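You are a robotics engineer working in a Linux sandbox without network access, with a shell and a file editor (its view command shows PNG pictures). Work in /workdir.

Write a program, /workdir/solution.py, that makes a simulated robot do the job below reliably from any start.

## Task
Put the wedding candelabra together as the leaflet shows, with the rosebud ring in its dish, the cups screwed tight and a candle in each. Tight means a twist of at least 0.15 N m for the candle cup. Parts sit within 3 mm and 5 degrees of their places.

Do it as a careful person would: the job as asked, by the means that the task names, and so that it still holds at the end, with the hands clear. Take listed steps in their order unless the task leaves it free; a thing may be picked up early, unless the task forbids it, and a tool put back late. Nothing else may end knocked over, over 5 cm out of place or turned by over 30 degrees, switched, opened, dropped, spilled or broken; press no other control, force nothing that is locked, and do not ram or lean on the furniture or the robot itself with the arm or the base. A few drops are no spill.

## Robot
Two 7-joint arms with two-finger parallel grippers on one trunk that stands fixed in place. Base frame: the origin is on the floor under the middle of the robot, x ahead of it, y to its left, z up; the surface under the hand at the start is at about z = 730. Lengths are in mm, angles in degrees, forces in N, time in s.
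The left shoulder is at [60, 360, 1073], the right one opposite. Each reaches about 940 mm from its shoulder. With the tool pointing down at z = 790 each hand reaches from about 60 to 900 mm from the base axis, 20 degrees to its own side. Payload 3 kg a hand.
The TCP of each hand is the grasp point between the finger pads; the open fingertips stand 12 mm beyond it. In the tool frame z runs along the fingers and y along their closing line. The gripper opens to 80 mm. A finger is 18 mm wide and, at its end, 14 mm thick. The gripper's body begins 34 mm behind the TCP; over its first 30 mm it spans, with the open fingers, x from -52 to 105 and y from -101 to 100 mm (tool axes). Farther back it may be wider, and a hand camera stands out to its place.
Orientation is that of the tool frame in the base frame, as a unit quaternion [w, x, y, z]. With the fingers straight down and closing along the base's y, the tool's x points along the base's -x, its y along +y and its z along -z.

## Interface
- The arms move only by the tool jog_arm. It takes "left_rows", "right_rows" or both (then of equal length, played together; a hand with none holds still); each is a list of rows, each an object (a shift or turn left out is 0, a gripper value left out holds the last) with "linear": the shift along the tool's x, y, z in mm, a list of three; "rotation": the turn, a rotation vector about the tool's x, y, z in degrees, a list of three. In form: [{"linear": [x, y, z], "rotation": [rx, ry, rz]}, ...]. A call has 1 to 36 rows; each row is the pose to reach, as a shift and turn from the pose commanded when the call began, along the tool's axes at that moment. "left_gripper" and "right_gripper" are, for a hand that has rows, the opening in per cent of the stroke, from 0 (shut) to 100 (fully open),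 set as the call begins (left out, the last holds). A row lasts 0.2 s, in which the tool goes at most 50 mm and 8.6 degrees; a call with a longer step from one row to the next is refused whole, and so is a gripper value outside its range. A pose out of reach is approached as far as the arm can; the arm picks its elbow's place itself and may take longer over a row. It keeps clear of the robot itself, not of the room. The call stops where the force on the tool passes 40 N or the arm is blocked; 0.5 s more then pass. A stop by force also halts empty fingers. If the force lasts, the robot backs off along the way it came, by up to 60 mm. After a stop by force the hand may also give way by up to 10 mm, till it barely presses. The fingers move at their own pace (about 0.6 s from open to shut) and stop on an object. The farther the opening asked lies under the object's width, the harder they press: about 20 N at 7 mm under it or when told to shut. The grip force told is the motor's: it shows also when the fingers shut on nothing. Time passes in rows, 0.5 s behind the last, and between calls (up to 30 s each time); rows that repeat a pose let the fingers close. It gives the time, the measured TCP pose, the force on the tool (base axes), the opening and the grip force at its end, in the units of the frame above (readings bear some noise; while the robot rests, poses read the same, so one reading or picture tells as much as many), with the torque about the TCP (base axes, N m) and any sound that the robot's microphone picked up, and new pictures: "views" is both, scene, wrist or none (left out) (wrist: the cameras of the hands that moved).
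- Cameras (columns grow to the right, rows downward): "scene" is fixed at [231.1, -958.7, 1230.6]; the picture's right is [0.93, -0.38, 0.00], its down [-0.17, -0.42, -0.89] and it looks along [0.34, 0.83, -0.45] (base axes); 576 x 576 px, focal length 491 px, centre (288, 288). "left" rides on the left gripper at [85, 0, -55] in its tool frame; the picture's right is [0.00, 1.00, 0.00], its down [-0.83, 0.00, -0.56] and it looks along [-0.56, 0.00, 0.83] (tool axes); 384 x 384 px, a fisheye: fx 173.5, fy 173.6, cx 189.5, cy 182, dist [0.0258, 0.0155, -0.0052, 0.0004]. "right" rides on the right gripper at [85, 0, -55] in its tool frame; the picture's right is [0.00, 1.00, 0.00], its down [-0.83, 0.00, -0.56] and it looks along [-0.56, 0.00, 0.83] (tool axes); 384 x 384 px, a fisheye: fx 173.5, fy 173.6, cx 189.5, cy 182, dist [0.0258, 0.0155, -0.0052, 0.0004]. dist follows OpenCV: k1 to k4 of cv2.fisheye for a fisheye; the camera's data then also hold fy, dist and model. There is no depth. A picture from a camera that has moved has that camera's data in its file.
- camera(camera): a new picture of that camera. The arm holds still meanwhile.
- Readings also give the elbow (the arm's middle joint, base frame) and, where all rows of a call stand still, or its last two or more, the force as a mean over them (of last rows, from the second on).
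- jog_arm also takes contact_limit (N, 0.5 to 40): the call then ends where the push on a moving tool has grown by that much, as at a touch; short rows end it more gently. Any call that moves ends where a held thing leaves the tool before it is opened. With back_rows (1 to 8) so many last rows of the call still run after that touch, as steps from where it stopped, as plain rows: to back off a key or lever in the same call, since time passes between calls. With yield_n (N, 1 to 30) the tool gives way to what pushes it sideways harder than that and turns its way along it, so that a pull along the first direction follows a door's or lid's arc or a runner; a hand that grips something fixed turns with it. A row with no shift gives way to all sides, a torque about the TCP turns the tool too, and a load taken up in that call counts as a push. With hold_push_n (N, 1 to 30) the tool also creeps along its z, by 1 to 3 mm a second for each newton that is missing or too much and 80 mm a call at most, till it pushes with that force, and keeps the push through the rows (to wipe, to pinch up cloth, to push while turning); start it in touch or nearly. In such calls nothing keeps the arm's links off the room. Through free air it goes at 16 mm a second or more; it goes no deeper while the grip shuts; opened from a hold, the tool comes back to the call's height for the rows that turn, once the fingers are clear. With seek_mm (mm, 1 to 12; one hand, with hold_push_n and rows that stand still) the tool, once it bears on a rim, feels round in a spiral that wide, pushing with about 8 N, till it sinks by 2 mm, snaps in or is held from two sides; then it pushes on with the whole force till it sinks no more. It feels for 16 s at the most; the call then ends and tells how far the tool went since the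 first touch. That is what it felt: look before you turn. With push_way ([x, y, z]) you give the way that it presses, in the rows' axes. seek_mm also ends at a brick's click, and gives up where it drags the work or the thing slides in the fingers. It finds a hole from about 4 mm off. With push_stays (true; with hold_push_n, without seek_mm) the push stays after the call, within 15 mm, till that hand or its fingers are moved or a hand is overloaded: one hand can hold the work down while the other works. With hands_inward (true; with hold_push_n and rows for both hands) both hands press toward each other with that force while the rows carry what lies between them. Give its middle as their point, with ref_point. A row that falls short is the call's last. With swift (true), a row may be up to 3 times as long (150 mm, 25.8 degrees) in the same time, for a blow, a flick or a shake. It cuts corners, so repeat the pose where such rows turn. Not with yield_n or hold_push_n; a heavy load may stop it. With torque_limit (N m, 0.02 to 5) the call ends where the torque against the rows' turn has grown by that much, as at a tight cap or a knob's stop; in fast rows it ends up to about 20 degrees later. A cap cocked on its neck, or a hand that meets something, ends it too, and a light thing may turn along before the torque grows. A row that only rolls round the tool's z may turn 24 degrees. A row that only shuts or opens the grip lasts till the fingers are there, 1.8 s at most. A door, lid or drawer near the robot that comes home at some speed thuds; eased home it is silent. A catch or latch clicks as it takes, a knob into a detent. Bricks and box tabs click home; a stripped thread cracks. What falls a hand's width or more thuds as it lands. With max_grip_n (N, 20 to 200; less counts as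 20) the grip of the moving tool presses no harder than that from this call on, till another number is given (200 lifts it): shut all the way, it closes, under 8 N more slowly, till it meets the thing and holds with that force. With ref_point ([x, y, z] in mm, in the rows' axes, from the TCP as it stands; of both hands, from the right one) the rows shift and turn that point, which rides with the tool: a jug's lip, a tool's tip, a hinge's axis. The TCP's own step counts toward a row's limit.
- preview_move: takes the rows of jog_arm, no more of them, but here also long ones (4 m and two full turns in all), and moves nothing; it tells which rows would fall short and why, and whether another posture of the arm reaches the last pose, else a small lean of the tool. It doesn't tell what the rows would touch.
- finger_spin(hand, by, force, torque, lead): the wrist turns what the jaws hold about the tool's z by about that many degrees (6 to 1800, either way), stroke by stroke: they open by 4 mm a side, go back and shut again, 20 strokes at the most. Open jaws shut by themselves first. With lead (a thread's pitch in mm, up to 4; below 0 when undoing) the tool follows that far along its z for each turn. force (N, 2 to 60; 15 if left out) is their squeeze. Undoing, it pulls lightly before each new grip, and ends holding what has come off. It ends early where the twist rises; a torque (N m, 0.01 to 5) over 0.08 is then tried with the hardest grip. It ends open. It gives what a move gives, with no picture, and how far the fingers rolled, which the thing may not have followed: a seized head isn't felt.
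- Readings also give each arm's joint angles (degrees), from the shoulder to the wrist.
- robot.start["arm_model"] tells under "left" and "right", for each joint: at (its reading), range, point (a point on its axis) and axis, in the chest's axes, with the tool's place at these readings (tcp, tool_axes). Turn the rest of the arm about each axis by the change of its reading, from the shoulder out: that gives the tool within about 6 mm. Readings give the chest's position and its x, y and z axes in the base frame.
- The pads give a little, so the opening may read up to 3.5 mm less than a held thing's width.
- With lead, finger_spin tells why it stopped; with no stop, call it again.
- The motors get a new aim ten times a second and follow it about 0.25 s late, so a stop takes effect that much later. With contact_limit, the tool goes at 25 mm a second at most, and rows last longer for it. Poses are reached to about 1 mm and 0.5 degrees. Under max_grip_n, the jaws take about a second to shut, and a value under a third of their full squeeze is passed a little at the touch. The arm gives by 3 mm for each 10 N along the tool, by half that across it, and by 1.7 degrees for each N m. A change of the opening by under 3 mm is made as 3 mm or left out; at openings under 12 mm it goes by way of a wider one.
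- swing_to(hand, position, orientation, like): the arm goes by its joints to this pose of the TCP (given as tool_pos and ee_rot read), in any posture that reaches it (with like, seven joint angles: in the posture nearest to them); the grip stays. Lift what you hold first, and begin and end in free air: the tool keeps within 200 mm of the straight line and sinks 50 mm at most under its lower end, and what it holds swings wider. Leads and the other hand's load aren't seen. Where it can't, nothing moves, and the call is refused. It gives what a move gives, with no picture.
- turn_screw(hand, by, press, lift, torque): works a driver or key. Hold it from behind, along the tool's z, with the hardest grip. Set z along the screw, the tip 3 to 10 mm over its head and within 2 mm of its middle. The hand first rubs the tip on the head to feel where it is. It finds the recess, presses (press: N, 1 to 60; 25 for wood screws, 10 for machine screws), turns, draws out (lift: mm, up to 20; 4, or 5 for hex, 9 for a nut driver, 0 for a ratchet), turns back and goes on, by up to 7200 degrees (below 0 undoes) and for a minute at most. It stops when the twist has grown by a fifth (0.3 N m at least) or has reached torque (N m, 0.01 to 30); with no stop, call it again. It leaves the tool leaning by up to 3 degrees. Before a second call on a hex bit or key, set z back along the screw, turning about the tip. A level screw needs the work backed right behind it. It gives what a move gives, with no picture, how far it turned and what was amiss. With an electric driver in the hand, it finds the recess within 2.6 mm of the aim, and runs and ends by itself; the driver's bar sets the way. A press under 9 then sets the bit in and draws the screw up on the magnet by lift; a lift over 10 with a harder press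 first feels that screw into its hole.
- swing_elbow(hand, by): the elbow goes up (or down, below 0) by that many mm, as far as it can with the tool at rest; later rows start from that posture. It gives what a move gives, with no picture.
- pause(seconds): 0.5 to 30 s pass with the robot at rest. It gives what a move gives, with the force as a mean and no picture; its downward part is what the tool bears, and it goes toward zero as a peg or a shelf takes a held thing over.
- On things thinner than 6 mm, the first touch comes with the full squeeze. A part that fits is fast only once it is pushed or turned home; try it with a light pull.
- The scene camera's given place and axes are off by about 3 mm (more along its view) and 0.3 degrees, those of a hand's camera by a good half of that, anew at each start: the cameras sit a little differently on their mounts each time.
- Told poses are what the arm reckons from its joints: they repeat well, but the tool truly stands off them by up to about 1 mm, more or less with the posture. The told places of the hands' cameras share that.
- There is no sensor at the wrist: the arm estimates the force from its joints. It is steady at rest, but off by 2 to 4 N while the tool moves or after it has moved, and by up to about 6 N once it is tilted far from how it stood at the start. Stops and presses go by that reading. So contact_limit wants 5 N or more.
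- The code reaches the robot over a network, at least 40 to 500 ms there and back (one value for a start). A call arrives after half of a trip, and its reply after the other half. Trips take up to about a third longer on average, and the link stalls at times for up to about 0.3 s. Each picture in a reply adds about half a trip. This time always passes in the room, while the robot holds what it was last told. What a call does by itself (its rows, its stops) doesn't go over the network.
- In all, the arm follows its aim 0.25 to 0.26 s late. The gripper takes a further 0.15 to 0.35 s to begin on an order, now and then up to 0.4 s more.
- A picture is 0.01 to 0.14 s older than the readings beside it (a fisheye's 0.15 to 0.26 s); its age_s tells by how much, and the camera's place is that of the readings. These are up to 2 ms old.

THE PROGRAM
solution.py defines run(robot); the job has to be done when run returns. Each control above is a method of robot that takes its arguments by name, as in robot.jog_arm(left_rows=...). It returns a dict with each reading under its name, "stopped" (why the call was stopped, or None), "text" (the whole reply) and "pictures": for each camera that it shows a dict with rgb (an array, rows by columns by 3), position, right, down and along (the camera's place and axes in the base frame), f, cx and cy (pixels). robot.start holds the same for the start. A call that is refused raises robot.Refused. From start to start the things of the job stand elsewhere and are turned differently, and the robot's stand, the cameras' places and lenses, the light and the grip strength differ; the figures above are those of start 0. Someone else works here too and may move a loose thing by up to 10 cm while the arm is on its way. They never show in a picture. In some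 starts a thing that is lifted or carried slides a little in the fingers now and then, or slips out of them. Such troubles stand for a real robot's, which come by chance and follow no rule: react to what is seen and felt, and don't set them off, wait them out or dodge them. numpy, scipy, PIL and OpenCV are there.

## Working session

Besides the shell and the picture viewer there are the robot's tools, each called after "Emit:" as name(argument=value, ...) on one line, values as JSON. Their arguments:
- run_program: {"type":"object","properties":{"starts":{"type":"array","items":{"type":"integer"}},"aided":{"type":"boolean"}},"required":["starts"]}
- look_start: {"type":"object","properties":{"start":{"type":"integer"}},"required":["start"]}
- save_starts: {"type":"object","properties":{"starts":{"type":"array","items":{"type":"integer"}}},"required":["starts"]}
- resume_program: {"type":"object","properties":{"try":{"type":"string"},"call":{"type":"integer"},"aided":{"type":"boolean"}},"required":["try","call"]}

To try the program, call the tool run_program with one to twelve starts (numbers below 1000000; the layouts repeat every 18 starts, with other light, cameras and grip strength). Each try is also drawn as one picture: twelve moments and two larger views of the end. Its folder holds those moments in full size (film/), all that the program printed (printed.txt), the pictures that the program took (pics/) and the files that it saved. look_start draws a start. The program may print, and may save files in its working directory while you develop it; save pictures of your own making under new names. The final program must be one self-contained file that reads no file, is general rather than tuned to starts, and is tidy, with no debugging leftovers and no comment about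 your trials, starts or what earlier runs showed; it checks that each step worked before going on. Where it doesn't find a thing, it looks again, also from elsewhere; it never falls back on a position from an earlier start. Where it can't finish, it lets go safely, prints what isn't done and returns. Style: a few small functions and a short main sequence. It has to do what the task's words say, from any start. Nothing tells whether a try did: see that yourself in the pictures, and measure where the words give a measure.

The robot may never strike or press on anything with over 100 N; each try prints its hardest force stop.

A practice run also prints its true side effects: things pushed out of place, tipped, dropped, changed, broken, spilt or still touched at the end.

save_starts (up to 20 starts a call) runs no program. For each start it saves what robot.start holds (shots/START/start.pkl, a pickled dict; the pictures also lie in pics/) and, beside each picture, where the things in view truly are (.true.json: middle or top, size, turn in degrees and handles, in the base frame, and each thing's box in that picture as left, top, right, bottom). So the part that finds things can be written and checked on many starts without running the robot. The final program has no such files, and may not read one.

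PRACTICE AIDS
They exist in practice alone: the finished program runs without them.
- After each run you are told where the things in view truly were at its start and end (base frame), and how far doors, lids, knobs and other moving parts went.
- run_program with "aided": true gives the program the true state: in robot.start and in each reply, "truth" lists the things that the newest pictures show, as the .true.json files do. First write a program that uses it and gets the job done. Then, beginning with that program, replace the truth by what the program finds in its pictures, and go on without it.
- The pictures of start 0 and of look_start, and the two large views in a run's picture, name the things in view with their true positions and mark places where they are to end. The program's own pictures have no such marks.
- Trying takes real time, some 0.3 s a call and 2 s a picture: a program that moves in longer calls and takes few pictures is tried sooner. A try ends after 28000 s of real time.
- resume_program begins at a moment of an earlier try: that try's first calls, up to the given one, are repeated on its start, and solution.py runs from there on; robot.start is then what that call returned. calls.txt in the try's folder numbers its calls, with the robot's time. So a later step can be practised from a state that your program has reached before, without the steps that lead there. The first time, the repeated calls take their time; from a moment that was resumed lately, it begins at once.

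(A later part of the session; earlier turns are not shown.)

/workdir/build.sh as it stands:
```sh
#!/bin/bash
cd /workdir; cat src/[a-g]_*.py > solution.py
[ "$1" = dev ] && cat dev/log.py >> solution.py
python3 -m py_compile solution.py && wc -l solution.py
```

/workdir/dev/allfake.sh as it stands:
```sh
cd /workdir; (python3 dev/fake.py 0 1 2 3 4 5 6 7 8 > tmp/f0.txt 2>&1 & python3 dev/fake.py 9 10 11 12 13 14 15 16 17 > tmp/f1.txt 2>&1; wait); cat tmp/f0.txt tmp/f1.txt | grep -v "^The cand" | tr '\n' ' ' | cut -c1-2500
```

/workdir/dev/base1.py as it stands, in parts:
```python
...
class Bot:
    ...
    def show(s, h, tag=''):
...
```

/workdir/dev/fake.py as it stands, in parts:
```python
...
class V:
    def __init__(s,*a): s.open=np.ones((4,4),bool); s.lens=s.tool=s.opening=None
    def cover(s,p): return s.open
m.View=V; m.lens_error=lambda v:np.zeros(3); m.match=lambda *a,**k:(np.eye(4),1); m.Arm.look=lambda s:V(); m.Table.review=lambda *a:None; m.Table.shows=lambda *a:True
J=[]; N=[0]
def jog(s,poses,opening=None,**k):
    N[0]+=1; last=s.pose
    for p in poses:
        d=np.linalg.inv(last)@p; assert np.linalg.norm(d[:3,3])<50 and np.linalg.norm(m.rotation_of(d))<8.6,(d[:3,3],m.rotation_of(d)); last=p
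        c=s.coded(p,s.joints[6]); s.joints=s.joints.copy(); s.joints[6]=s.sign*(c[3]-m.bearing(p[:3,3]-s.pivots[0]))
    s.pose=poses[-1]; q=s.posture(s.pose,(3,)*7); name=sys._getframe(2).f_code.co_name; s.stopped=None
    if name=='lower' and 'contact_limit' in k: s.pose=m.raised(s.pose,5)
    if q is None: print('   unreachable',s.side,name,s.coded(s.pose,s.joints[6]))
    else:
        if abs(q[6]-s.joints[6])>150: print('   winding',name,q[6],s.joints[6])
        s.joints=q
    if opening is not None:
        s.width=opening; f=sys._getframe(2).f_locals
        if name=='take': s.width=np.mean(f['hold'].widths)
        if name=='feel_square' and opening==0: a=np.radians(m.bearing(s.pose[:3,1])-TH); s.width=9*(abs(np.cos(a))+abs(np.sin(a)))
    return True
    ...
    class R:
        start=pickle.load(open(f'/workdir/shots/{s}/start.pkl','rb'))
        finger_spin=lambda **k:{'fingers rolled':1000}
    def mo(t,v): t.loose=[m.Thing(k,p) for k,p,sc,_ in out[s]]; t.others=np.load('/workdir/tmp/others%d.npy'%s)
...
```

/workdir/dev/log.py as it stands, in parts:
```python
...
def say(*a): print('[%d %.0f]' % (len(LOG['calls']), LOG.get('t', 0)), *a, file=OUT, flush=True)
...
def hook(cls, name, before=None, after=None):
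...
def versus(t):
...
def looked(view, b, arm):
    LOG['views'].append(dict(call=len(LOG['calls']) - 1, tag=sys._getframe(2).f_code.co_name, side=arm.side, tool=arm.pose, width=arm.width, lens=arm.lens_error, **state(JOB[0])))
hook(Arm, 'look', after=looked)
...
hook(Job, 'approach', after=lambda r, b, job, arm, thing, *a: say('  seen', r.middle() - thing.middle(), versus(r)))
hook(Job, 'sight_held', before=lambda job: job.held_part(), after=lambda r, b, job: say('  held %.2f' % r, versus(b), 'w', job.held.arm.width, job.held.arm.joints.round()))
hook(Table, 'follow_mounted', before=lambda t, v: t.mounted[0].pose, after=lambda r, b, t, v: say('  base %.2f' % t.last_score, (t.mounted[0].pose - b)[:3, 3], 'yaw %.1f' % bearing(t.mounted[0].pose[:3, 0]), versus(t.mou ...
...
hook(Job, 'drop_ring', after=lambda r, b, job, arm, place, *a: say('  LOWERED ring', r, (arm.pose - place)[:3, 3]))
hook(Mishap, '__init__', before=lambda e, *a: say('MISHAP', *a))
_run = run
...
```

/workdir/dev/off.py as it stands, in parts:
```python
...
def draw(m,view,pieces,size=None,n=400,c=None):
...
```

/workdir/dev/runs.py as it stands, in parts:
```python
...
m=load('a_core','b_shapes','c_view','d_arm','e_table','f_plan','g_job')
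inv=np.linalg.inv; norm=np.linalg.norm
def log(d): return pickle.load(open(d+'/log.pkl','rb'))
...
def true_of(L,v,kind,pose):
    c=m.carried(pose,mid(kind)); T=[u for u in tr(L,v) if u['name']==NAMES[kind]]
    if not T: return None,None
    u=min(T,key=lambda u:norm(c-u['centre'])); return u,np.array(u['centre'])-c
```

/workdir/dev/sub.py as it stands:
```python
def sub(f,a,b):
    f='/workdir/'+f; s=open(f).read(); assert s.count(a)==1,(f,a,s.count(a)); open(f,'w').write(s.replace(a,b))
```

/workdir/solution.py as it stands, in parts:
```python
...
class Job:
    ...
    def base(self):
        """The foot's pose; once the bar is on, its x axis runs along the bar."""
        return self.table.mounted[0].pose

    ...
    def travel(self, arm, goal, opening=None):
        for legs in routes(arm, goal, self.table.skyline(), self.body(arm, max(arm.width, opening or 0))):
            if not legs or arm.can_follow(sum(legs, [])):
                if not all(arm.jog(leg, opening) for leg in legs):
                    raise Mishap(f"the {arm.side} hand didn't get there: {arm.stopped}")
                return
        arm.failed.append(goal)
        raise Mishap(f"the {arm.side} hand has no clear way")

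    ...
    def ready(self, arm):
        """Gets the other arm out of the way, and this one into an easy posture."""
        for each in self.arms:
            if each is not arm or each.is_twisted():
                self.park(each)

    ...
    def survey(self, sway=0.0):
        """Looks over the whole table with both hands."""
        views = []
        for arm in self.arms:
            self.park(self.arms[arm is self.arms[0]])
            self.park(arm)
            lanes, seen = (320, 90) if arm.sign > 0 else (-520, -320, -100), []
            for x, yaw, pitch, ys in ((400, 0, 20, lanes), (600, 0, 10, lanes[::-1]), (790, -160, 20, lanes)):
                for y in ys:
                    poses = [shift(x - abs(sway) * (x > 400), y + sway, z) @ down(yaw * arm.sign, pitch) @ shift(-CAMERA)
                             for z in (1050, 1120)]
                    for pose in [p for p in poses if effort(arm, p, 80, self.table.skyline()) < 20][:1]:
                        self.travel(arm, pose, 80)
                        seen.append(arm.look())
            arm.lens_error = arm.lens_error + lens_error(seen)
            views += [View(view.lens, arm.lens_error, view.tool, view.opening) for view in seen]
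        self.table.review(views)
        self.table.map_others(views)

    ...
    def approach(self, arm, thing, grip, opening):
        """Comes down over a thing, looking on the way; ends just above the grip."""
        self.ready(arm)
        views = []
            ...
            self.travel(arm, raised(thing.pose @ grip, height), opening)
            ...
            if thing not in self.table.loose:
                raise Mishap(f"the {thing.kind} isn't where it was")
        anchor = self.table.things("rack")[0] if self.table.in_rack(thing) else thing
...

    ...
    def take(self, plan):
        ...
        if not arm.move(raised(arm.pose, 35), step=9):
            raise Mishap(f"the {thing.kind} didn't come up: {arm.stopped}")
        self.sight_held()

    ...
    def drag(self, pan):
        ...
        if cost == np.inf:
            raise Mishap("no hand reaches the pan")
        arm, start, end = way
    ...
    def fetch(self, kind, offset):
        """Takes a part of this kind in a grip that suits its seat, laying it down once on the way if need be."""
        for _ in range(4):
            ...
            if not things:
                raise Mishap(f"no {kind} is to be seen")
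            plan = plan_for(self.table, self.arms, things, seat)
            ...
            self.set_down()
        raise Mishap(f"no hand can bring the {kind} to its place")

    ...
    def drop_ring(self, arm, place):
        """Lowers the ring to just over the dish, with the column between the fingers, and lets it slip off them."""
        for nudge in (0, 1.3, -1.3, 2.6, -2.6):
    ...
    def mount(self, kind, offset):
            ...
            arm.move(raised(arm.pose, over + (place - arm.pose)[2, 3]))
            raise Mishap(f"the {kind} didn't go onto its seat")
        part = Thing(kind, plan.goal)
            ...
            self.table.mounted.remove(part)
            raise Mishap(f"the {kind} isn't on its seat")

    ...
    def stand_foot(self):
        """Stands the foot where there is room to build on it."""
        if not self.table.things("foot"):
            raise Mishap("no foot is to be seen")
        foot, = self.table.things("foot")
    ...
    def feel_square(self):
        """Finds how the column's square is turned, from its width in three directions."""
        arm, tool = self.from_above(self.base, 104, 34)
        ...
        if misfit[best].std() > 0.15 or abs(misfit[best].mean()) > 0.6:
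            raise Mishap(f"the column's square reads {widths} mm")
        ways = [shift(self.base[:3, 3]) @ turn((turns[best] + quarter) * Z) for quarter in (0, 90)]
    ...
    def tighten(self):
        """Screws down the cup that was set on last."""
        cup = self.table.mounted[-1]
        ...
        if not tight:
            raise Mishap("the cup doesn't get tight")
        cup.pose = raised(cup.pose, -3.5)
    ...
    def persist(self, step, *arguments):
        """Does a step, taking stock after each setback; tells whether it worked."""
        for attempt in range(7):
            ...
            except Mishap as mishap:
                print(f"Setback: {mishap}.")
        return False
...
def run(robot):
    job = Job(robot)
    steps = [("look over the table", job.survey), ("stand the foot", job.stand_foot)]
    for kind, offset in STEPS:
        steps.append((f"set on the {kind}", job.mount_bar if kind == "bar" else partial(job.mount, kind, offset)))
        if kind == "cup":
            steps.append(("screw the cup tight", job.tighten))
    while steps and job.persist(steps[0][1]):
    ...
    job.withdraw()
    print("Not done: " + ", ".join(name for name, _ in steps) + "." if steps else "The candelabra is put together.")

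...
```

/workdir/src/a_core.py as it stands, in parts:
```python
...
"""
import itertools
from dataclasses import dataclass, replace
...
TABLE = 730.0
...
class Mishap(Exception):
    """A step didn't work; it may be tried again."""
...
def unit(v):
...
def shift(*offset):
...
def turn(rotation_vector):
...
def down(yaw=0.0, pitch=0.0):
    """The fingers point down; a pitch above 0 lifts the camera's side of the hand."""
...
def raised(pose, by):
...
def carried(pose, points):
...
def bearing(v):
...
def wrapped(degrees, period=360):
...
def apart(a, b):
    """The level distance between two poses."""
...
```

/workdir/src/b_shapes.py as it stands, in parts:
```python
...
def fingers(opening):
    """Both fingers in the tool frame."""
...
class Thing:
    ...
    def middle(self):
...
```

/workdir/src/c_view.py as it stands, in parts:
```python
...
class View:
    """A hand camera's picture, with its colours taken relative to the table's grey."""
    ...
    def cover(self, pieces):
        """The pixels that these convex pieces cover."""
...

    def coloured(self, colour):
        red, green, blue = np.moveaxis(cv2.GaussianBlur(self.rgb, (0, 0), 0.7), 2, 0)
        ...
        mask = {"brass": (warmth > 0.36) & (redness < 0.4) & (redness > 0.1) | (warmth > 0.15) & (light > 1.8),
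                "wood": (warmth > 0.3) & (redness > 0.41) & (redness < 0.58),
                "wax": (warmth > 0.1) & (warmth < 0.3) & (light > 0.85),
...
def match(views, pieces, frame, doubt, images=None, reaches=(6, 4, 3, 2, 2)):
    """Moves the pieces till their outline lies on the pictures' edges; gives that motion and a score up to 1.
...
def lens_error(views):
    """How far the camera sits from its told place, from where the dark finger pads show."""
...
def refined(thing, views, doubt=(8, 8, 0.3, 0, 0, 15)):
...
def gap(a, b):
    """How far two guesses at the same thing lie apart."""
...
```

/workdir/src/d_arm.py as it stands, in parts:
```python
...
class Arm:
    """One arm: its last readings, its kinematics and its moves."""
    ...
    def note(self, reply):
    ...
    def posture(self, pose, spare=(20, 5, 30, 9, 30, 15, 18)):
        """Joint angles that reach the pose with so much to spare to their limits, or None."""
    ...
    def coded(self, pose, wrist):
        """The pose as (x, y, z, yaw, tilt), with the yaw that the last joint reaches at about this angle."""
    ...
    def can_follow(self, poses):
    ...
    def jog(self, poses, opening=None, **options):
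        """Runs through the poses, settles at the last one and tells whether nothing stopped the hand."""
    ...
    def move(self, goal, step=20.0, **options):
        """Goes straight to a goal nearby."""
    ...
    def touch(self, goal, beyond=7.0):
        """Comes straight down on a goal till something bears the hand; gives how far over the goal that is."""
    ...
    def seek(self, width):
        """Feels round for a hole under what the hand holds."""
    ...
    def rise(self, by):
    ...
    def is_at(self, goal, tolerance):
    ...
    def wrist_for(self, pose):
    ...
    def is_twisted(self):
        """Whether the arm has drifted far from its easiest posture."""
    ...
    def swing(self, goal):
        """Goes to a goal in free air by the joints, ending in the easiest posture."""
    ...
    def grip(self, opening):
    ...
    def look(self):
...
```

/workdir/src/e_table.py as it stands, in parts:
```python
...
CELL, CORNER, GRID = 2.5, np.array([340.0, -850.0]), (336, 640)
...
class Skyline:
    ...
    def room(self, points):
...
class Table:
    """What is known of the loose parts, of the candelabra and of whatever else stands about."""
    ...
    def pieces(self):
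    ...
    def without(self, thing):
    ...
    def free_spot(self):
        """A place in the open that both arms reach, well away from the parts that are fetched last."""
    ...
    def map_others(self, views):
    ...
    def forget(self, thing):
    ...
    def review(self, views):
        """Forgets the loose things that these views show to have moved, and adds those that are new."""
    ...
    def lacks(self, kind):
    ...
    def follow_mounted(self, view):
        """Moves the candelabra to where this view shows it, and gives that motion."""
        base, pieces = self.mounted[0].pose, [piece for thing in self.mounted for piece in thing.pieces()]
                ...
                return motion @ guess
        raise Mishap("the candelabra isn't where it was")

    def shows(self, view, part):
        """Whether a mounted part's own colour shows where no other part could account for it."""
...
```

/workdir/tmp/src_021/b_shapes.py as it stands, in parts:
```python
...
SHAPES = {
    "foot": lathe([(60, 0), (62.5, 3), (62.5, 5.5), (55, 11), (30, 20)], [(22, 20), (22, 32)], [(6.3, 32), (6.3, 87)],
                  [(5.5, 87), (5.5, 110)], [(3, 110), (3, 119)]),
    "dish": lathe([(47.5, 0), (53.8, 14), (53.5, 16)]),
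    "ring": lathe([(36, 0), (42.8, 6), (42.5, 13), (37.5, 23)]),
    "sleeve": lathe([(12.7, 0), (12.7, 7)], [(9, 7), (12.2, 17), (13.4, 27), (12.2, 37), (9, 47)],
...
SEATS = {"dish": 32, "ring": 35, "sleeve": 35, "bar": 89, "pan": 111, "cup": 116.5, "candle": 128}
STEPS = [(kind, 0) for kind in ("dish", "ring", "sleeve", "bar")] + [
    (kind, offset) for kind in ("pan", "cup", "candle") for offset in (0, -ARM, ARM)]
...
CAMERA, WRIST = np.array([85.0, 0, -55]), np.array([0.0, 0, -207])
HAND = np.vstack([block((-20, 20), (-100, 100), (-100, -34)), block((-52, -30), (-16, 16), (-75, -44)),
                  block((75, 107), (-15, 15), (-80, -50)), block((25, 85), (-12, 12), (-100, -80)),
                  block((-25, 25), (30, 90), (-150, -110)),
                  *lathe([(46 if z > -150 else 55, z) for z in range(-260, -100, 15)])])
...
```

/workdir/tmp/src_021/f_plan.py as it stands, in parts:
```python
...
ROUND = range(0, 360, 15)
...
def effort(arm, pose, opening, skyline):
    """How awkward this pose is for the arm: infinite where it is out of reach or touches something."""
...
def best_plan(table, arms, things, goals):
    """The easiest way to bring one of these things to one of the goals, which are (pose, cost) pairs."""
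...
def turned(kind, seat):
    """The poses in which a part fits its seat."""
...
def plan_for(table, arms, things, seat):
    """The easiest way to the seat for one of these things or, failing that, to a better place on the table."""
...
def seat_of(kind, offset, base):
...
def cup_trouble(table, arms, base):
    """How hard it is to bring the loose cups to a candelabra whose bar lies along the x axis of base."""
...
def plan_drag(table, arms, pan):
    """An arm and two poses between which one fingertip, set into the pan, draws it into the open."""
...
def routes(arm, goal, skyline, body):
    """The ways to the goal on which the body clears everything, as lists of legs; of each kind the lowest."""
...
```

```bash
cd /workdir; cat > src/g_job.py <<'E'

# ---------------------------------------------------------------- the work

class Job:
    def __init__(self, robot):
        self.robot, self.arms = robot, [Arm(robot, side) for side in ("left", "right")]
        self.table = Table([], [], np.zeros(GRID, np.float32))
        self.held = None

    @property
    def base(self):
        """The foot's pose; once the bar is on, its x axis runs along the bar."""
        return self.table.mounted[0].pose

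    # moving

    def body(self, arm, opening):
        load = SHAPES[self.held.thing.kind] if self.held and self.held.arm is arm else []
        return np.vstack([HAND, *fingers(opening), *(carried(inv(self.held.grip), piece) for piece in load)])

    def travel(self, arm, goal, opening=None):
        for legs in routes(arm, goal, self.table.skyline(), self.body(arm, max(arm.width, opening or 0))):
            if not legs or arm.can_follow(sum(legs, [])):
                if not all(arm.jog(leg, opening) for leg in legs):
                    raise Mishap(f"the {arm.side} hand didn't get there: {arm.stopped}")
                return
        arm.failed.append(goal)
        raise Mishap(f"the {arm.side} hand has no clear way")

    def park(self, arm):
        if not arm.is_at(arm.home, 10):
            self.travel(arm, arm.home)
        if arm.is_twisted():
            arm.swing(arm.home)

    def ready(self, arm):
        """Gets the other arm out of the way, and this one into an easy posture."""
        for each in self.arms:
            if each is not arm or each.is_twisted():
                self.park(each)

    # looking

    def survey(self, sway=0.0):
        """Looks over the whole table with both hands."""
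        views = []
        for arm in self.arms:
            self.park(self.arms[arm is self.arms[0]])
            self.park(arm)
            lanes, seen = (320, 90) if arm.sign > 0 else (-520, -320, -100), []
            for x, yaw, pitch, ys in ((400, 0, 20, lanes), (600, 0, 10, lanes[::-1]), (790, -160, 20, lanes)):
                for y in ys:
                    poses = [shift(x - abs(sway) * (x > 400), y + sway, z) @ down(yaw * arm.sign, pitch) @ shift(-CAMERA)
                             for z in (1050, 1120)]
                    for pose in [p for p in poses if effort(arm, p, 80, self.table.skyline()) < 20][:1]:
                        self.travel(arm, pose, 80)
                        seen.append(arm.look())
            arm.lens_error = arm.lens_error + lens_error(seen)
            views += [View(view.lens, arm.lens_error, view.tool, view.opening) for view in seen]
        self.table.review(views)
        self.table.map_others(views)

    def held_part(self):
        return Thing(self.held.thing.kind, self.held.arm.pose @ inv(self.held.grip))

    def sight_base(self, arm, yaws, aside, pitch=0.0):
        """Finds where the candelabra stands now, from the first of these yaws that suits the arm; where that
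        fails, from higher up. Gives the view, and how the candelabra has moved."""
        skyline, body = self.table.skyline(), self.body(arm, arm.width)
        for heights in ((215, 255, 345), (345, 300)):
            poses = (raised(shift(self.base[:3, 3]), height) @ turn(yaw * Z) @ shift(aside * X) @ down(0, pitch)
                     for yaw in yaws for height in heights)
            pose = next((p for p in poses if skyline.room(carried(p, body)) > 12
                         and effort(arm, p, arm.width, skyline) < 12), None)
            if pose is not None:
                self.travel(arm, pose)
                view = arm.look()
                motion = self.table.follow_mounted(view.past(self.held_part()) if self.held else view)
                if motion is not None:
                    return view, motion
        raise Mishap("the candelabra isn't to be seen")

    def sight_from_above(self, arm, tool):
        """Looks down on the candelabra, past what the hand holds, with the hand turned much like this tool."""
        yaw, pitch = arm.coded(tool, 0)[[3, 5]]
        yaws = yaw + np.array(sorted(wrapped(np.array(ROUND)), key=abs))
        aside = 180 if self.held and self.held.hold.squeeze else 85
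        return self.sight_base(arm, yaws, aside, pitch if self.held and 0 < pitch < 55 else 0)

    def sight_from_aside(self, arm):
        """Looks at the candelabra aslant, across its bar."""
        yaws = [bearing(self.base[:3, 0]) + yaw for yaw in ROUND if 40 < yaw % 180 < 140]
        return self.sight_base(arm, sorted(yaws, key=lambda yaw: abs(wrapped(yaw - arm.coded(arm.pose, 0)[3]))), -65)[0]

    def sight_slide(self, view):
        """Finds how far a part that is turned upright on its way has slid down in the fingers."""
        plan = self.held
        sunk = [inv(shift(-slide * plan.thing.pose[2, :3])) @ plan.grip for slide in (0, 3, 6, 9)]
        parts = [Thing(plan.thing.kind, plan.arm.pose @ inv(grip)) for grip in sunk]
        image = np.float32(view.coloured("wax" if plan.thing.kind == "candle" else "brass"))
        scores = [match([view], part.pieces(), plan.arm.pose, [0.2] * 6, [image], (3, 2))[1] for part in parts]
        return scores

    def approach(self, arm, thing, grip, opening):
        """Comes down over a thing, looking on the way; ends just above the grip and gives the thing as seen there."""
        self.ready(arm)
        views = []
        for height in [h for h in (140, 100) if arm.posture(raised(thing.pose @ grip, h)) is not None][:1] + [48]:
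            self.travel(arm, raised(thing.pose @ grip, height), opening)
            views.append(arm.look())
            self.table.review(views[-1:])
            if thing not in self.table.loose:
                raise Mishap(f"the {thing.kind} isn't where it was")
        bearer = self.table.bearer(thing)
        motion, _ = match(views, bearer.pieces(), shift(bearer.middle()), (3, 3, 0.5, 0, 0, 4))
        seen = Thing(bearer.kind, motion @ bearer.pose)
        latest = refined(seen, views[-1:], (3, 3, 0.5, 0, 0, 4))
        if bearer is thing and (latest.score < 0.35 or gap(latest, seen) > 6):
            self.table.forget(thing)
            raise Mishap(f"the {thing.kind} isn't where it was")
        arm.move(raised(motion @ thing.pose @ grip, 45))
        return Thing(thing.kind, motion @ thing.pose)

    # handling

    def take(self, plan):
        arm, hold = plan.arm, plan.hold
        thing = self.approach(arm, plan.thing, plan.grip, hold.loose)
        self.table.forget(plan.thing)
        reached = arm.move(thing.pose @ plan.grip, step=6, contact_limit=9)
        if not (reached and hold.widths[0] < arm.grip(hold.squeeze) < hold.widths[1]):
            arm.failed.append(arm.pose)
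            arm.grip(hold.loose)
            arm.rise(50)
            raise Mishap(f"the {arm.side} hand got no proper hold of the {thing.kind}")
        offset = (thing.pose @ plan.grip - arm.pose)[:3, 3] @ arm.pose[:3, 1]
        thing.pose = shift(-offset * arm.pose[:3, 1]) @ thing.pose
        self.held = replace(plan, thing=thing, grip=inv(thing.pose) @ arm.pose)
        if not arm.move(raised(arm.pose, 55 if thing.kind == "candle" else 35), step=9):
            raise Mishap(f"the {thing.kind} didn't come up: {arm.stopped}")

    def let_go(self, rise):
        arm, hold, self.held = self.held.arm, self.held.hold, None
        arm.grip(hold.loose)
        arm.rise(rise)

    def set_down(self, goal):
        """Puts the held part down, at a pose on the table or in the rack."""
        plan = self.held
        self.travel(plan.arm, raised(goal @ plan.grip, 45))
        plan.arm.touch(goal @ plan.grip, 5)
        thing = Thing(plan.thing.kind, goal)
        self.table.loose.append(thing)
        self.let_go(50)
        return thing

    def drag(self, pan):
        cost, *way = plan_drag(self.table, self.arms, pan)
        if cost == np.inf:
            raise Mishap("no hand reaches the pan")
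        arm, start, end = way
        seen = self.approach(arm, pan, inv(pan.pose) @ start, 80)
        arm.touch(seen.pose @ inv(pan.pose) @ start)
        arm.rise(1.5)
        arm.move(end @ inv(start) @ arm.pose, step=6)
        arm.rise(50)
        pan.pose = end @ inv(start) @ shift(10 * unit((start - end)[:3, 3])) @ pan.pose

    def fetch(self, kind, offset):
        """Takes a part of this kind in a grip that suits its seat, laying it down once on the way if need be."""
        for _ in range(4):
            things, seat = [t for t in self.table.loose if t.kind == kind], seat_of(kind, offset, self.base)
            if not things:
                raise Mishap(f"no {kind} is to be seen")
            plan = plan_for(self.table, self.arms, things, seat)
            if plan.cost == np.inf and kind == "pan":
                self.drag(things[0])
                continue
            if plan.cost == np.inf:
                break
            self.take(plan)
            if norm((plan.goal - seat)[:3, 3]) < 1:
                return self.held
            self.set_down(plan.goal)
        raise Mishap(f"no hand can bring the {kind} to its place")

    @staticmethod
    def lower(arm, place, kind):
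        """Lowers a part till it is seated, feeling round for the hole where it comes down on a rim instead.

        The pans and cups sink so little that their stud's top is touched first, to compare with."""
        lowest, highest = -5, SLACK.get(kind)
        if highest is None:
            on_stud = arm.touch(place @ shift(7 * Y))
            lowest, highest = on_stud - (STUD - SEATS[kind]) * np.array([1.7, 0.45])
            arm.rise(5)
        if arm.touch(place) > highest:
            arm.seek(5)
        return lowest < arm.over(place) < highest

    def drop_ring(self, arm, place):
        """Lowers the ring to just over the dish, with the column between the fingers, and lets it slip off them."""
        goal = raised(place, 10)
        if arm.touch(goal, 0) > 8:
            arm.seek(4)
            if arm.over(goal) > 8:
                return False
            arm.move(goal @ shift((inv(goal) @ arm.pose)[1, 3] * Y))
        arm.grip(10)
        self.held.hold = replace(self.held.hold, loose=20)
        return True

    def seat(self, plan):
        """Brings the held part onto its seat and lets go, if it gets there."""
        arm, kind = plan.arm, plan.thing.kind
        view, motion = self.sight_from_above(arm, plan.goal @ plan.grip)
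        if abs(plan.thing.pose[2, 2]) < 0.9:
            self.sight_slide(view)
        plan.goal = motion @ plan.goal
        place, over = plan.goal @ plan.grip, TABLE + (STUD + 50 if kind == "candle" else STUD + 20) - plan.goal[2, 3]
        self.travel(arm, raised(place, over))
        if not (self.drop_ring(arm, place) if kind == "ring" else self.lower(arm, place, kind)):
            arm.rise(over - arm.over(place))
            return False
        self.let_go(max(50, over + 5))
        return True

    def mount(self, kind, offset):
        plan = self.fetch(kind, offset)
        if not (self.seat(plan) or self.seat(plan)):
            raise Mishap(f"the {kind} didn't go onto its seat")
        part = Thing(kind, plan.goal)
        self.table.mounted.append(part)
        if not self.table.shows(self.sight_from_aside(plan.arm), part):
            self.table.mounted.remove(part)
            raise Mishap(f"the {kind} isn't on its seat")

    def come_over(self, pose, height, opening):
        """Brings a hand over a part of the candelabra, to grip straight down on it; gives the arm and that grip."""
        skyline = self.table.skyline(pose)
        options = [(arm, pose @ shift(height * Z) @ down(yaw)) for arm in self.arms for yaw in ROUND]
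        arm, tool = min(options, key=lambda option: effort(*option, opening, skyline)
                        + abs(option[0].wrist_for(option[1]) + 45) / 30 + 3 * option[0].is_at(option[0].home, 10))
        self.ready(arm)
        tool = self.sight_from_above(arm, tool)[1] @ tool
        self.travel(arm, raised(tool, 40), opening)
        return arm, tool

    def stand_foot(self):
        """Stands the foot where there is room to build on it."""
        if not self.table.things("foot"):
            raise Mishap("no foot is to be seen")
        foot, = self.table.things("foot")
        spot = self.table.without(foot).free_spot()
        plan = best_plan(self.table, self.arms, [foot], turned("foot", spot))
        if apart(foot.pose, spot) > 25 and plan.cost < np.inf:
            self.take(plan)
            foot = self.set_down(plan.goal)
        self.table.loose.remove(foot)
        self.table.mounted.append(foot)

    def feel_square(self):
        """Finds how the column's square is turned, from its width in three directions."""
        arm, tool = self.come_over(self.base, 104, 34)
        yaws, widths = [], []
        for roll in (-30, 0, 30):
            arm.move(raised(tool, 35 * (not yaws)) @ turn(roll * Z))
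            arm.move(tool @ turn(roll * Z), step=6, contact_limit=9)
            widths.append(arm.grip(0))
            yaws.append(bearing(arm.pose[:3, 1]))
            arm.grip(24)
        arm.rise(45)
        turns = np.arange(0, 90, 0.25)
        slant = np.radians(np.array(yaws) - turns[:, None])
        misfit = widths - 9 * (np.abs(np.cos(slant)) + np.abs(np.sin(slant)))
        best = np.argmin(misfit.std(1))
        if misfit[best].std() > 0.15 or abs(misfit[best].mean()) > 0.6:
            raise Mishap(f"the column's square reads {widths} mm")
        ways = [shift(self.base[:3, 3]) @ turn((turns[best] + quarter) * Z) for quarter in (0, 90)]
        self.table.mounted[0].pose = min(ways, key=lambda base: cup_trouble(self.table, self.arms, base))

    def mount_bar(self):
        self.feel_square()
        self.mount("bar", 0)

    def tighten(self):
        """Screws down the cup that was set on last."""
        cup = self.table.mounted[-1]
        (arm, tool), rolled, tight = self.come_over(cup.pose, 27, 44), 0, False
        for _ in range(6):
            arm.move(raised(tool, -rolled / 360), step=6, contact_limit=9)
            reply = arm.note(self.robot.finger_spin(hand=arm.side, by=400, lead=1.0, torque=0.25))
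            rolled += abs(reply.get("fingers rolled", 0))
            tight = "twist" in (arm.stopped or "")
            if tight:
                break
        arm.grip(44)
        arm.rise(45)
        if not tight:
            raise Mishap("the cup doesn't get tight")
        cup.pose = raised(cup.pose, -3.5)

    # setbacks and the end

    def empty_hands(self):
        """Puts what a hand still holds back where it lay."""
        plan = self.held
        if plan and not plan.hold.widths[0] - 1 < plan.arm.grip(plan.hold.squeeze) < plan.hold.widths[1] + 1:
            self.let_go(20)
        elif plan:
            self.set_down(plan.thing.pose)

    def persist(self, step, *arguments):
        """Does a step, taking stock after each setback; tells whether it worked."""
        for attempt in range(7):
            try:
                if attempt:
                    self.empty_hands()
                    if any(self.table.lacks(kind) for kind in SHAPES):
                        self.survey(sway=(0, 60, -60)[attempt % 3])
                step(*arguments)
                return True
            except Mishap as mishap:
                print(f"Setback: {mishap}.")
        return False

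    def withdraw(self):
        for action in (self.empty_hands, lambda: self.park(self.arms[0]), lambda: self.park(self.arms[1])):
            try:
                action()
            except Mishap as mishap:
                print(f"Setback: {mishap}.")


def run(robot):
    job = Job(robot)
    steps = [("look over the table", job.survey), ("stand the foot", job.stand_foot)]
    for kind, offset in STEPS:
        steps.append((f"set on the {kind}", job.mount_bar if kind == "bar" else partial(job.mount, kind, offset)))
        if kind == "cup":
            steps.append(("screw the cup tight", job.tighten))
    while steps and job.persist(steps[0][1]):
        steps.pop(0)
    job.withdraw()
    print("Not done: " + ", ".join(name for name, _ in steps) + "." if steps else "The candelabra is put together.")
E
PYTHONPATH=dev python3 - <<'E'
from sub import sub
sub('src/e_table.py','''"""Moves the candelabra to where this view shows it, and gives that motion."""''','''"""Moves the candelabra to where this view shows it, and gives that motion; None if it doesn't show."""''')
sub('src/e_table.py','''        raise Mishap("the candelabra isn't where it was")
''','''        return None
''')
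sub('src/c_view.py','''    def coloured(self, colour):''','''    def past(self, thing):
        """This view without what the thing hides."""
        view = copy.copy(self)
        view.open = self.open & ~ndimage.binary_dilation(self.cover(thing.pieces()), iterations=4)
        return view

    def coloured(self, colour):''')
sub('src/a_core.py','import itertools','import copy\nimport itertools')
E
cat > tmp/s2.py <<'E'
import sys; sys.path.insert(0,'/workdir/dev')
from runs import *
ims=[]
for d in sorted(glob.glob('runs/021_start*')+glob.glob('runs/019_start*2')):
    L=log(d); V=L['views']
    for i,v in enumerate(V):
        if v['tag']=='overlook' and v['held'] and v['held'][0]=='cup':
            W=view(L,v); grip=v['held'][1]; pick=V[i-1]['tool']@inv(grip)
            if abs(pick[2,2])>.9: continue
            out=[]
            for img in (W.chroma,):
              for slide in (-9,-6,-3,0,3,6,9):
                part=m.Thing('cup',v['tool']@inv(grip)@m.shift(-slide*pick[2,:3]))
                out.append(m.match([W],part.pieces(),v['tool'],[.2]*6,[img],(3,2))[1])
            part=m.Thing('cup',v['tool']@inv(grip)); u,e=true_of(L,v,'cup',part.pose)
            print(d[5:],np.array(out),e@v['tool'][:3,:3])
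            ims.append(draw(m,W,part.pieces(),size=70,n=200))
cv2.imwrite('tmp/a.png',np.vstack([np.hstack((ims+[ims[0]*0]*6)[i:i+6]) for i in range(0,len(ims),6)])[...,::-1])
E
python3 tmp/s2.py
```

```text
019_start12 [0.   0.   0.   0.13 0.29 0.   0.  ] [-0.06 -0.33  0.23]
019_start12 [0.13 0.25 0.47 0.35 0.18 0.12 0.15] [-1.51  0.46  0.18]
019_start12 [0.   0.16 0.45 0.   0.   0.   0.  ] [ 1.1   0.43 -0.36]
019_start12 [0.09 0.1  0.32 0.16 0.12 0.09 0.15] [ 0.24  0.84 -1.03]
019_start2 [0.   0.   0.03 0.4  0.21 0.   0.  ] [0.03 0.89 0.36]
019_start2 [0.16 0.18 0.26 0.38 0.29 0.14 0.1 ] [-0.97 -0.08  0.24]
019_start2 [0.33 0.38 0.65 0.48 0.24 0.21 0.3 ] [-0.76  0.53  0.27]
021_start1 [0.   0.   0.03 0.46 0.21 0.   0.  ] [-1.25 -0.34  0.84]
021_start1 [0.12 0.18 0.59 0.72 0.41 0.52 0.43] [-0.13  0.47 -0.11]
021_start1 [0.12 0.2  0.61 0.61 0.14 0.07 0.09] [-0.18  0.04 -0.62]
021_start1 [0.   0.   0.15 0.53 0.18 0.   0.  ] [-0.4   0.43 -0.47]
021_start10 [0.   0.   0.01 0.48 0.03 0.   0.  ] [ 0.13 -0.38 -0.68]
021_start10 [0.   0.   0.09 0.5  0.11 0.   0.  ] [ 0.56  0.08 -0.21]
021_start10 [0.29 0.41 0.49 0.76 0.46 0.21 0.17] [ 0.12 -0.27 -0.23]
021_start13 [0.16 0.45 0.56 0.64 0.37 0.15 0.16] [ 0.47  0.32 -0.55]
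021_start13 [0.   0.   0.   0.47 0.36 0.   0.  ] [ 0.09 -0.   -0.31]
021_start13 [0.   0.   0.   0.32 0.34 0.   0.  ] [-1.04 -0.71 -0.04]
021_start13 [0.12 0.1  0.46 0.6  0.18 0.12 0.14] [-0.12  0.24  0.58]
021_start3 [0.   0.   0.01 0.34 0.06 0.2  0.03] [-1.86  0.27  0.78]
021_start3 [0.   0.   0.   0.16 0.1  0.22 0.03] [-0.5   0.86  0.81]
021_start3 [0.   0.   0.08 0.31 0.09 0.02 0.01] [-0.23  1.01  0.22]
021_start3 [0.   0.   0.09 0.33 0.01 0.07 0.03] [-0.46  1.    0.24]
021_start3 [0.   0.   0.01 0.32 0.06 0.05 0.02] [-0.27  0.62  0.45]
021_start3 [0.   0.   0.04 0.36 0.18 0.04 0.03] [-1.47  0.3   0.7 ]
021_start5 [0.   0.   0.02 0.54 0.22 0.   0.  ] [ 0.77  0.03 -0.75]
021_start5 [0.   0.   0.01 0.19 0.21 0.08 0.09] [ 0.27 -0.19  0.46]
021_start5 [0.07 0.07 0.16 0.4  0.24 0.09 0.11] [ 0.32 -0.26 -0.17]
021_start7 [0.11 0.1  0.12 0.41 0.31 0.32 0.18] [-0.34  0.29  0.25]
021_start8 [0.11 0.2  0.29 0.25 0.36 0.14 0.09] [ 0.64  0.31 -0.22]
021_start8 [0.13 0.12 0.34 0.51 0.23 0.15 0.1 ] [-1.06  0.36 -0.11]
021_start8 [0.05 0.   0.01 0.47 0.11 0.   0.  ] [-0.27 -0.08  0.76]
021_start9 [0.   0.   0.09 0.49 0.03 0.   0.  ] [-1.59  0.19  0.61]
021_start9 [0.13 0.11 0.15 0.64 0.42 0.13 0.06] [0.39 0.85 0.35]
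021_start9 [0.09 0.08 0.13 0.4  0.31 0.27 0.2 ] [ 1.   -1.04 -0.39]
```

View /workdir/tmp/a.png

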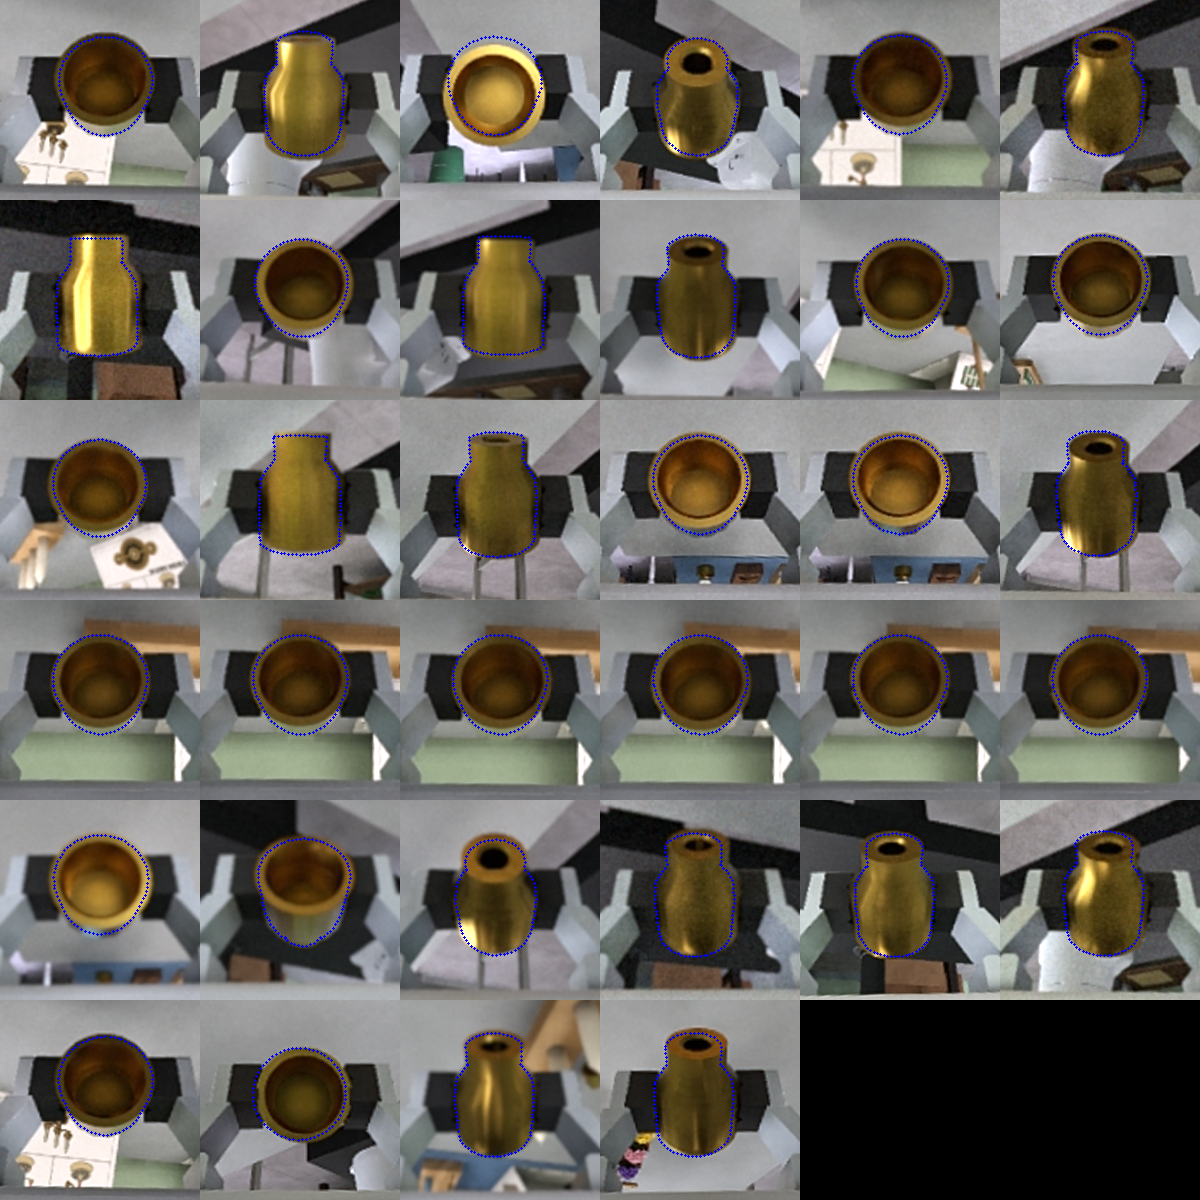

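```bash
cd /workdir; cat > tmp/s2.py <<'E'
import sys; sys.path.insert(0,'/workdir/dev')
from runs import *
S=np.arange(-12,12.1,1)
res=[]
for d in sorted(glob.glob('runs/021_start*')+glob.glob('runs/019_start*2')):
    L=log(d); V=L['views']
    for i,v in enumerate(V):
        if v['tag']=='overlook' and v['held'] and v['held'][0]=='cup':
            W=view(L,v); grip=v['held'][1]; pick=V[i-1]['tool']@inv(grip)
            if abs(pick[2,2])>.9: continue
            W.open=np.ones_like(W.open); mask=W.coloured('brass')
            covers=[W.cover(m.Thing('cup',v['tool']@inv(grip)@m.shift(-s*pick[2,:3])).pieces()) for s in S]
            out=np.array([(c&mask).sum()-(c&~mask).sum() for c in covers])/covers[12].sum()
            part=m.Thing('cup',v['tool']@inv(grip)); u,e=true_of(L,v,'cup',part.pose)
            print(d[5:],S[out.argmax()],out[[6,9,12,15,18]], round(out.max()-out[12],2),round(-e[2],1))
E
python3 tmp/s2.py
```

```text
019_start12 1.0 [-0.59 -0.55 -0.41 -0.4  -0.58] 0.04 0.2
019_start12 -2.0 [0.9  0.97 0.91 0.8  0.7 ] 0.06 0.2
019_start12 -3.0 [0.3  0.41 0.23 0.21 0.08] 0.17 -0.4
019_start12 -1.0 [0.7  0.83 0.84 0.71 0.59] 0.02 -1.0
019_start2 1.0 [-0.45 -0.4  -0.28 -0.33 -0.5 ] 0.01 0.4
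019_start2 0.0 [0.71 0.81 0.87 0.8  0.7 ] 0.0 0.2
019_start2 -2.0 [0.92 0.94 0.94 0.9  0.87] 0.02 0.3
021_start1 0.0 [-0.09 -0.    0.14  0.05 -0.14] 0.0 0.8
021_start1 -2.0 [0.94 0.99 0.97 0.93 0.88] 0.03 -0.1
021_start1 -1.0 [0.72 0.8  0.81 0.71 0.62] 0.01 -0.6
021_start1 0.0 [-0.14 -0.05  0.1   0.02 -0.16] 0.0 -0.5
021_start10 1.0 [-0.13 -0.06  0.11  0.04 -0.17] 0.0 -0.7
021_start10 0.0 [-0.25 -0.17 -0.03 -0.15 -0.3 ] 0.0 -0.2
021_start10 3.0 [0.79 0.83 0.87 0.9  0.87] 0.03 -0.2
021_start13 0.0 [0.84 0.9  0.93 0.87 0.79] 0.0 -0.6
021_start13 1.0 [-0.31 -0.26 -0.14 -0.2  -0.35] 0.04 -0.3
021_start13 1.0 [-0.28 -0.23 -0.1  -0.12 -0.31] 0.04 -0.0
021_start13 -1.0 [0.67 0.77 0.8  0.72 0.63] 0.0 0.6
021_start3 0.0 [-0.24 -0.13  0.04 -0.05 -0.24] 0.0 0.8
021_start3 1.0 [-0.35 -0.29 -0.13 -0.15 -0.34] 0.03 0.8
021_start3 0.0 [-0.29 -0.19 -0.04 -0.15 -0.31] 0.0 0.2
021_start3 0.0 [-0.23 -0.11  0.03 -0.11 -0.24] 0.0 0.2
021_start3 1.0 [-0.2  -0.13  0.05 -0.01 -0.2 ] 0.01 0.5
021_start3 0.0 [-0.25 -0.14  0.01 -0.08 -0.26] 0.0 0.7
021_start5 0.0 [-0.01  0.05  0.21  0.11 -0.09] 0.0 -0.8
021_start5 5.0 [-0.54 -0.45 -0.36 -0.32 -0.33] 0.04 0.5
021_start5 0.0 [0.46 0.57 0.63 0.53 0.39] 0.0 -0.2
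021_start7 0.0 [0.66 0.75 0.83 0.8  0.72] 0.0 0.2
021_start8 -1.0 [0.78 0.88 0.92 0.86 0.77] 0.0 -0.2
021_start8 0.0 [0.68 0.77 0.81 0.75 0.66] 0.0 -0.1
021_start8 1.0 [-0.4  -0.34 -0.21 -0.26 -0.44] 0.01 0.8
021_start9 0.0 [0.16 0.24 0.36 0.2  0.06] 0.0 0.6
021_start9 1.0 [0.57 0.65 0.7  0.66 0.57] 0.01 0.4
021_start9 0.0 [0.55 0.61 0.66 0.62 0.54] 0.0 -0.4
```

```bash
cd /workdir; sed -i "s/mask=W.coloured('brass')/mask=m.ndimage.binary_fill_holes(W.coloured('brass')|W.coloured('wood'))/; s/print(d\[5:\],S.*/res.append((S[out.argmax()],out.max()-out[12],out.max()-out[7],out.max()))/" tmp/s2.py; echo "print(np.array(res).T)" >> tmp/s2.py; python3 tmp/s2.py; sed -i "s/mask=m.ndimage.binary_fill_holes(W.coloured('brass')|W.coloured('wood'))/r=cv2.GaussianBlur(W.rgb,(0,0),.7); mask=(r[...,0]-r[...,2])>.3*(r.mean(2)+.1)/" tmp/s2.py; python3 tmp/s2.py
```

```text
[[ 1.   -2.   -3.   -1.    1.    0.   -2.    0.   -2.   -1.    0.    1.    0.    3.   -1.    1.    1.   -1.    2.    3.    2.    1.    2.    2.    0.    5.    1.    1.   -2.    0.    1.    0.
   1.    2.  ]
 [ 0.04  0.05  0.2   0.01  0.01  0.    0.02  0.    0.03  0.01  0.    0.    0.    0.03  0.    0.03  0.04  0.01  0.05  0.08  0.04  0.02  0.05  0.03  0.    0.09  0.03  0.    0.01  0.    0.01  0.
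   0.03  0.02]
 [ 0.38  0.06  0.05  0.1   0.36  0.14  0.04  0.3   0.03  0.1   0.3   0.33  0.27  0.1   0.05  0.36  0.38  0.1   0.38  0.41  0.34  0.32  0.38  0.35  0.31  0.37  0.24  0.14  0.03  0.11  0.35  0.29
   0.19  0.17]
 [ 0.86  1.    1.01  0.97  0.88  0.98  0.97  0.88  1.    0.93  0.86  0.88  0.89  0.92  0.93  0.95  0.93  0.9   0.94  0.94  0.93  0.94  0.93  0.92  0.92  0.7   0.95  0.93  0.98  0.9   0.88  0.93
   0.93  0.91]]
[[ 1.   -2.   -3.   -1.    1.    0.   -2.    0.   -3.   -1.    0.    1.    0.    3.   -1.    1.    1.   -1.    2.    2.    2.    1.    2.    2.    0.    3.    1.    0.   -2.    0.    1.    0.
   1.    1.  ]
 [ 0.05  0.05  0.19  0.01  0.01  0.    0.02  0.    0.04  0.02  0.    0.01  0.    0.02  0.01  0.04  0.04  0.01  0.05  0.08  0.03  0.02  0.05  0.03  0.    0.06  0.01  0.    0.02  0.    0.02  0.
   0.02  0.02]
 [ 0.38  0.05  0.04  0.1   0.36  0.14  0.03  0.3   0.03  0.1   0.3   0.33  0.28  0.09  0.05  0.36  0.38  0.11  0.37  0.41  0.33  0.31  0.38  0.35  0.3   0.33  0.23  0.13  0.03  0.11  0.35  0.3
   0.18  0.16]
 [ 0.88  1.01  1.02  0.95  0.9   0.99  0.99  0.89  1.02  0.93  0.89  0.9   0.91  0.94  0.96  0.96  0.94  0.91  0.95  0.95  0.94  0.95  0.94  0.94  0.93  0.81  0.9   0.95  0.97  0.9   0.9   0.95
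   0.95  0.91]]
```

```bash
cd /workdir; PYTHONPATH=dev python3 - <<'E'
from sub import sub
sub('src/c_view.py','''                "wood": (''','''                "warm": warmth > 0.3,
                "wood": (''')
s=open('src/g_job.py').read()
a=s.index('    def sight_slide'); b=s.index('    def approach')
s=s[:a]+'''    def sight_slide(self, view):
        """Finds whether a part that is turned upright on its way has slid, the way that it hung when it was lifted."""
        plan = self.held
        mask = view.coloured("wax" if plan.thing.kind == "candle" else "warm")
        grips = [shift(slide * plan.thing.pose[2, :3]) @ plan.grip for slide in range(13)]
        covers = [view.cover(Thing(plan.thing.kind, plan.arm.pose @ inv(grip)).pieces()) & view.open for grip in grips]
        slide = np.argmax([np.count_nonzero(cover & mask) - np.count_nonzero(cover & ~mask) for cover in covers])
        if slide >= 5:
            plan.grip = grips[slide]

'''+s[b:]
open('src/g_job.py','w').write(s)
E
cat > tmp/s2.py <<'E'
import sys; sys.path.insert(0,'/workdir/dev')
from runs import *
from types import SimpleNamespace as NS
res=[]
for d in sorted(glob.glob('runs/021_start*')+glob.glob('runs/019_start*2')):
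    L=log(d); V=L['views']
    for i,v in enumerate(V):
        if v['tag']=='overlook' and v['held'] and v['held'][0]=='cup':
            W=view(L,v); grip=v['held'][1]; pick=V[i-1]['tool']@inv(grip)
            if abs(pick[2,2])>.9: continue
            r=[]
            for s in (0,6,9):
                g=m.shift(-s*pick[2,:3])@grip
                j=NS(held=NS(thing=m.Thing('cup',pick),grip=g,arm=NS(pose=v['tool'])))
                m.Job.sight_slide(j,W); r.append(norm((j.held.grip-g)[:3,3]))
            res.append(r)
print(np.array(res).T.round())
E
python3 tmp/s2.py
```

```text
[[ 0.  0.  0.  0.  0.  0.  0.  0.  0.  0.  0.  0.  0.  0.  0.  0.  0.  0.  0.  0.  0.  0.  0.  0.  0.  0.  0.  0.  0.  0.  0.  0.  0.  0.]
 [ 8.  0.  0.  5.  7.  6.  0.  6.  0.  5.  6.  7.  6.  9.  5.  7.  7.  5.  8.  9.  8.  7.  8.  8.  7. 10.  7.  6.  0.  6.  7.  6.  7.  7.]
 [11.  7.  6.  8. 10.  9.  7.  9.  6.  8.  9. 10.  9. 12.  8. 10. 10.  8. 11. 12. 11. 10. 11. 11. 10. 12. 10.  9.  7.  9. 10.  9. 10. 10.]]
```

```bash
cd /workdir; PYTHONPATH=dev python3 - <<'E'
from sub import sub
s=open('dev/log.py').read()
a=s.index("hook(Job, 'sight_held'"); b=s.index("hook(Mishap")
s=s[:a]+'''hook(Job, 'sight_slide', before=lambda job, v: job.held.grip, after=lambda r, b, job, v: say('  slide %.0f' % norm((job.held.grip - b)[:3, 3]), versus(job.held_part())))
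hook(Table, 'follow_mounted', before=lambda t, v: t.mounted[0].pose, after=lambda r, b, t, v: say('  base', 'LOST' if r is None else '', (t.mounted[0].pose - b)[:3, 3], 'yaw %.1f' % bearing(t.mounted[0].pose[:3, 0]), versus(t.mounted[0]), versus(t.mounted[-1])))
hook(Arm, 'touch', after=lambda r, b, arm, *a: say('  touch %.1f' % r))
hook(Job, 'seat', after=lambda r, b, job, p: say('  SEATED', p.thing.kind, r))
_lower = Job.lower
def lower(arm, place, kind):
    r = _lower(arm, place, kind); say('  LOWERED', kind, r, (arm.pose - place)[:3, 3]); return r
Job.lower = staticmethod(lower)
hook(Job, 'drop_ring', after=lambda r, b, job, arm, place, *a: say('  LOWERED ring', r, (arm.pose - place)[:3, 3]))
'''+s[b:]
s=s.replace("tag=sys._getframe(2).f_code.co_name","tag=sys._getframe(3 if sys._getframe(2).f_code.co_name == 'sight_base' else 2).f_code.co_name")
open('dev/log.py','w').write(s)
sub('dev/fake.py',"    def cover(s,p): return s.open\n","    def cover(s,p): return s.open\n    def past(s,t): return s\n")
sub('dev/fake.py',"m.Table.shows=lambda *a:True","m.Table.shows=lambda *a:True; m.search_stand=lambda *a:np.eye(4); m.Job.sight_slide=lambda *a:None")
sub('dev/fake.py',"    if name=='lower' and 'contact_limit' in k: s.pose=m.raised(s.pose,5)\n","    if name=='touch' and 'contact_limit' in k:\n        f=sys._getframe(2).f_locals; g=sys._getframe(3).f_locals; s.pose=m.raised(f['goal'],119-m.SEATS[g['kind']] if g.get('highest',1) is None else 0)\n")
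E
bash dev/allfake.sh
```

```text
layout 0    calls 285 15s layout 1    calls 295 26s layout 2    calls 277 13s layout 3    calls 280 16s layout 4    unreachable left travel [524.44 353.17 944.   133.    -0.     0.    -0.  ]    unreachable left travel [524.44 353.17 946.5  133.    -0.     0.    -0.  ]    calls 290 14s layout 5    calls 290 21s layout 6    calls 274 19s layout 7    calls 286 24s layout 8    calls 293 24s layout 9    calls 304 33s layout 10    calls 288 17s layout 11    calls 282 13s layout 12    calls 280 17s layout 13    unreachable right travel [ 812.68 -121.09 1030.79  152.9    -0.     -0.     -0.  ]    calls 276 12s layout 14    calls 289 17s layout 15    calls 281 16s layout 16    calls 282 11s layout 17    calls 297 12s 
```

```bash
cd /workdir; ./build.sh dev
```

```text
1285 solution.py
```

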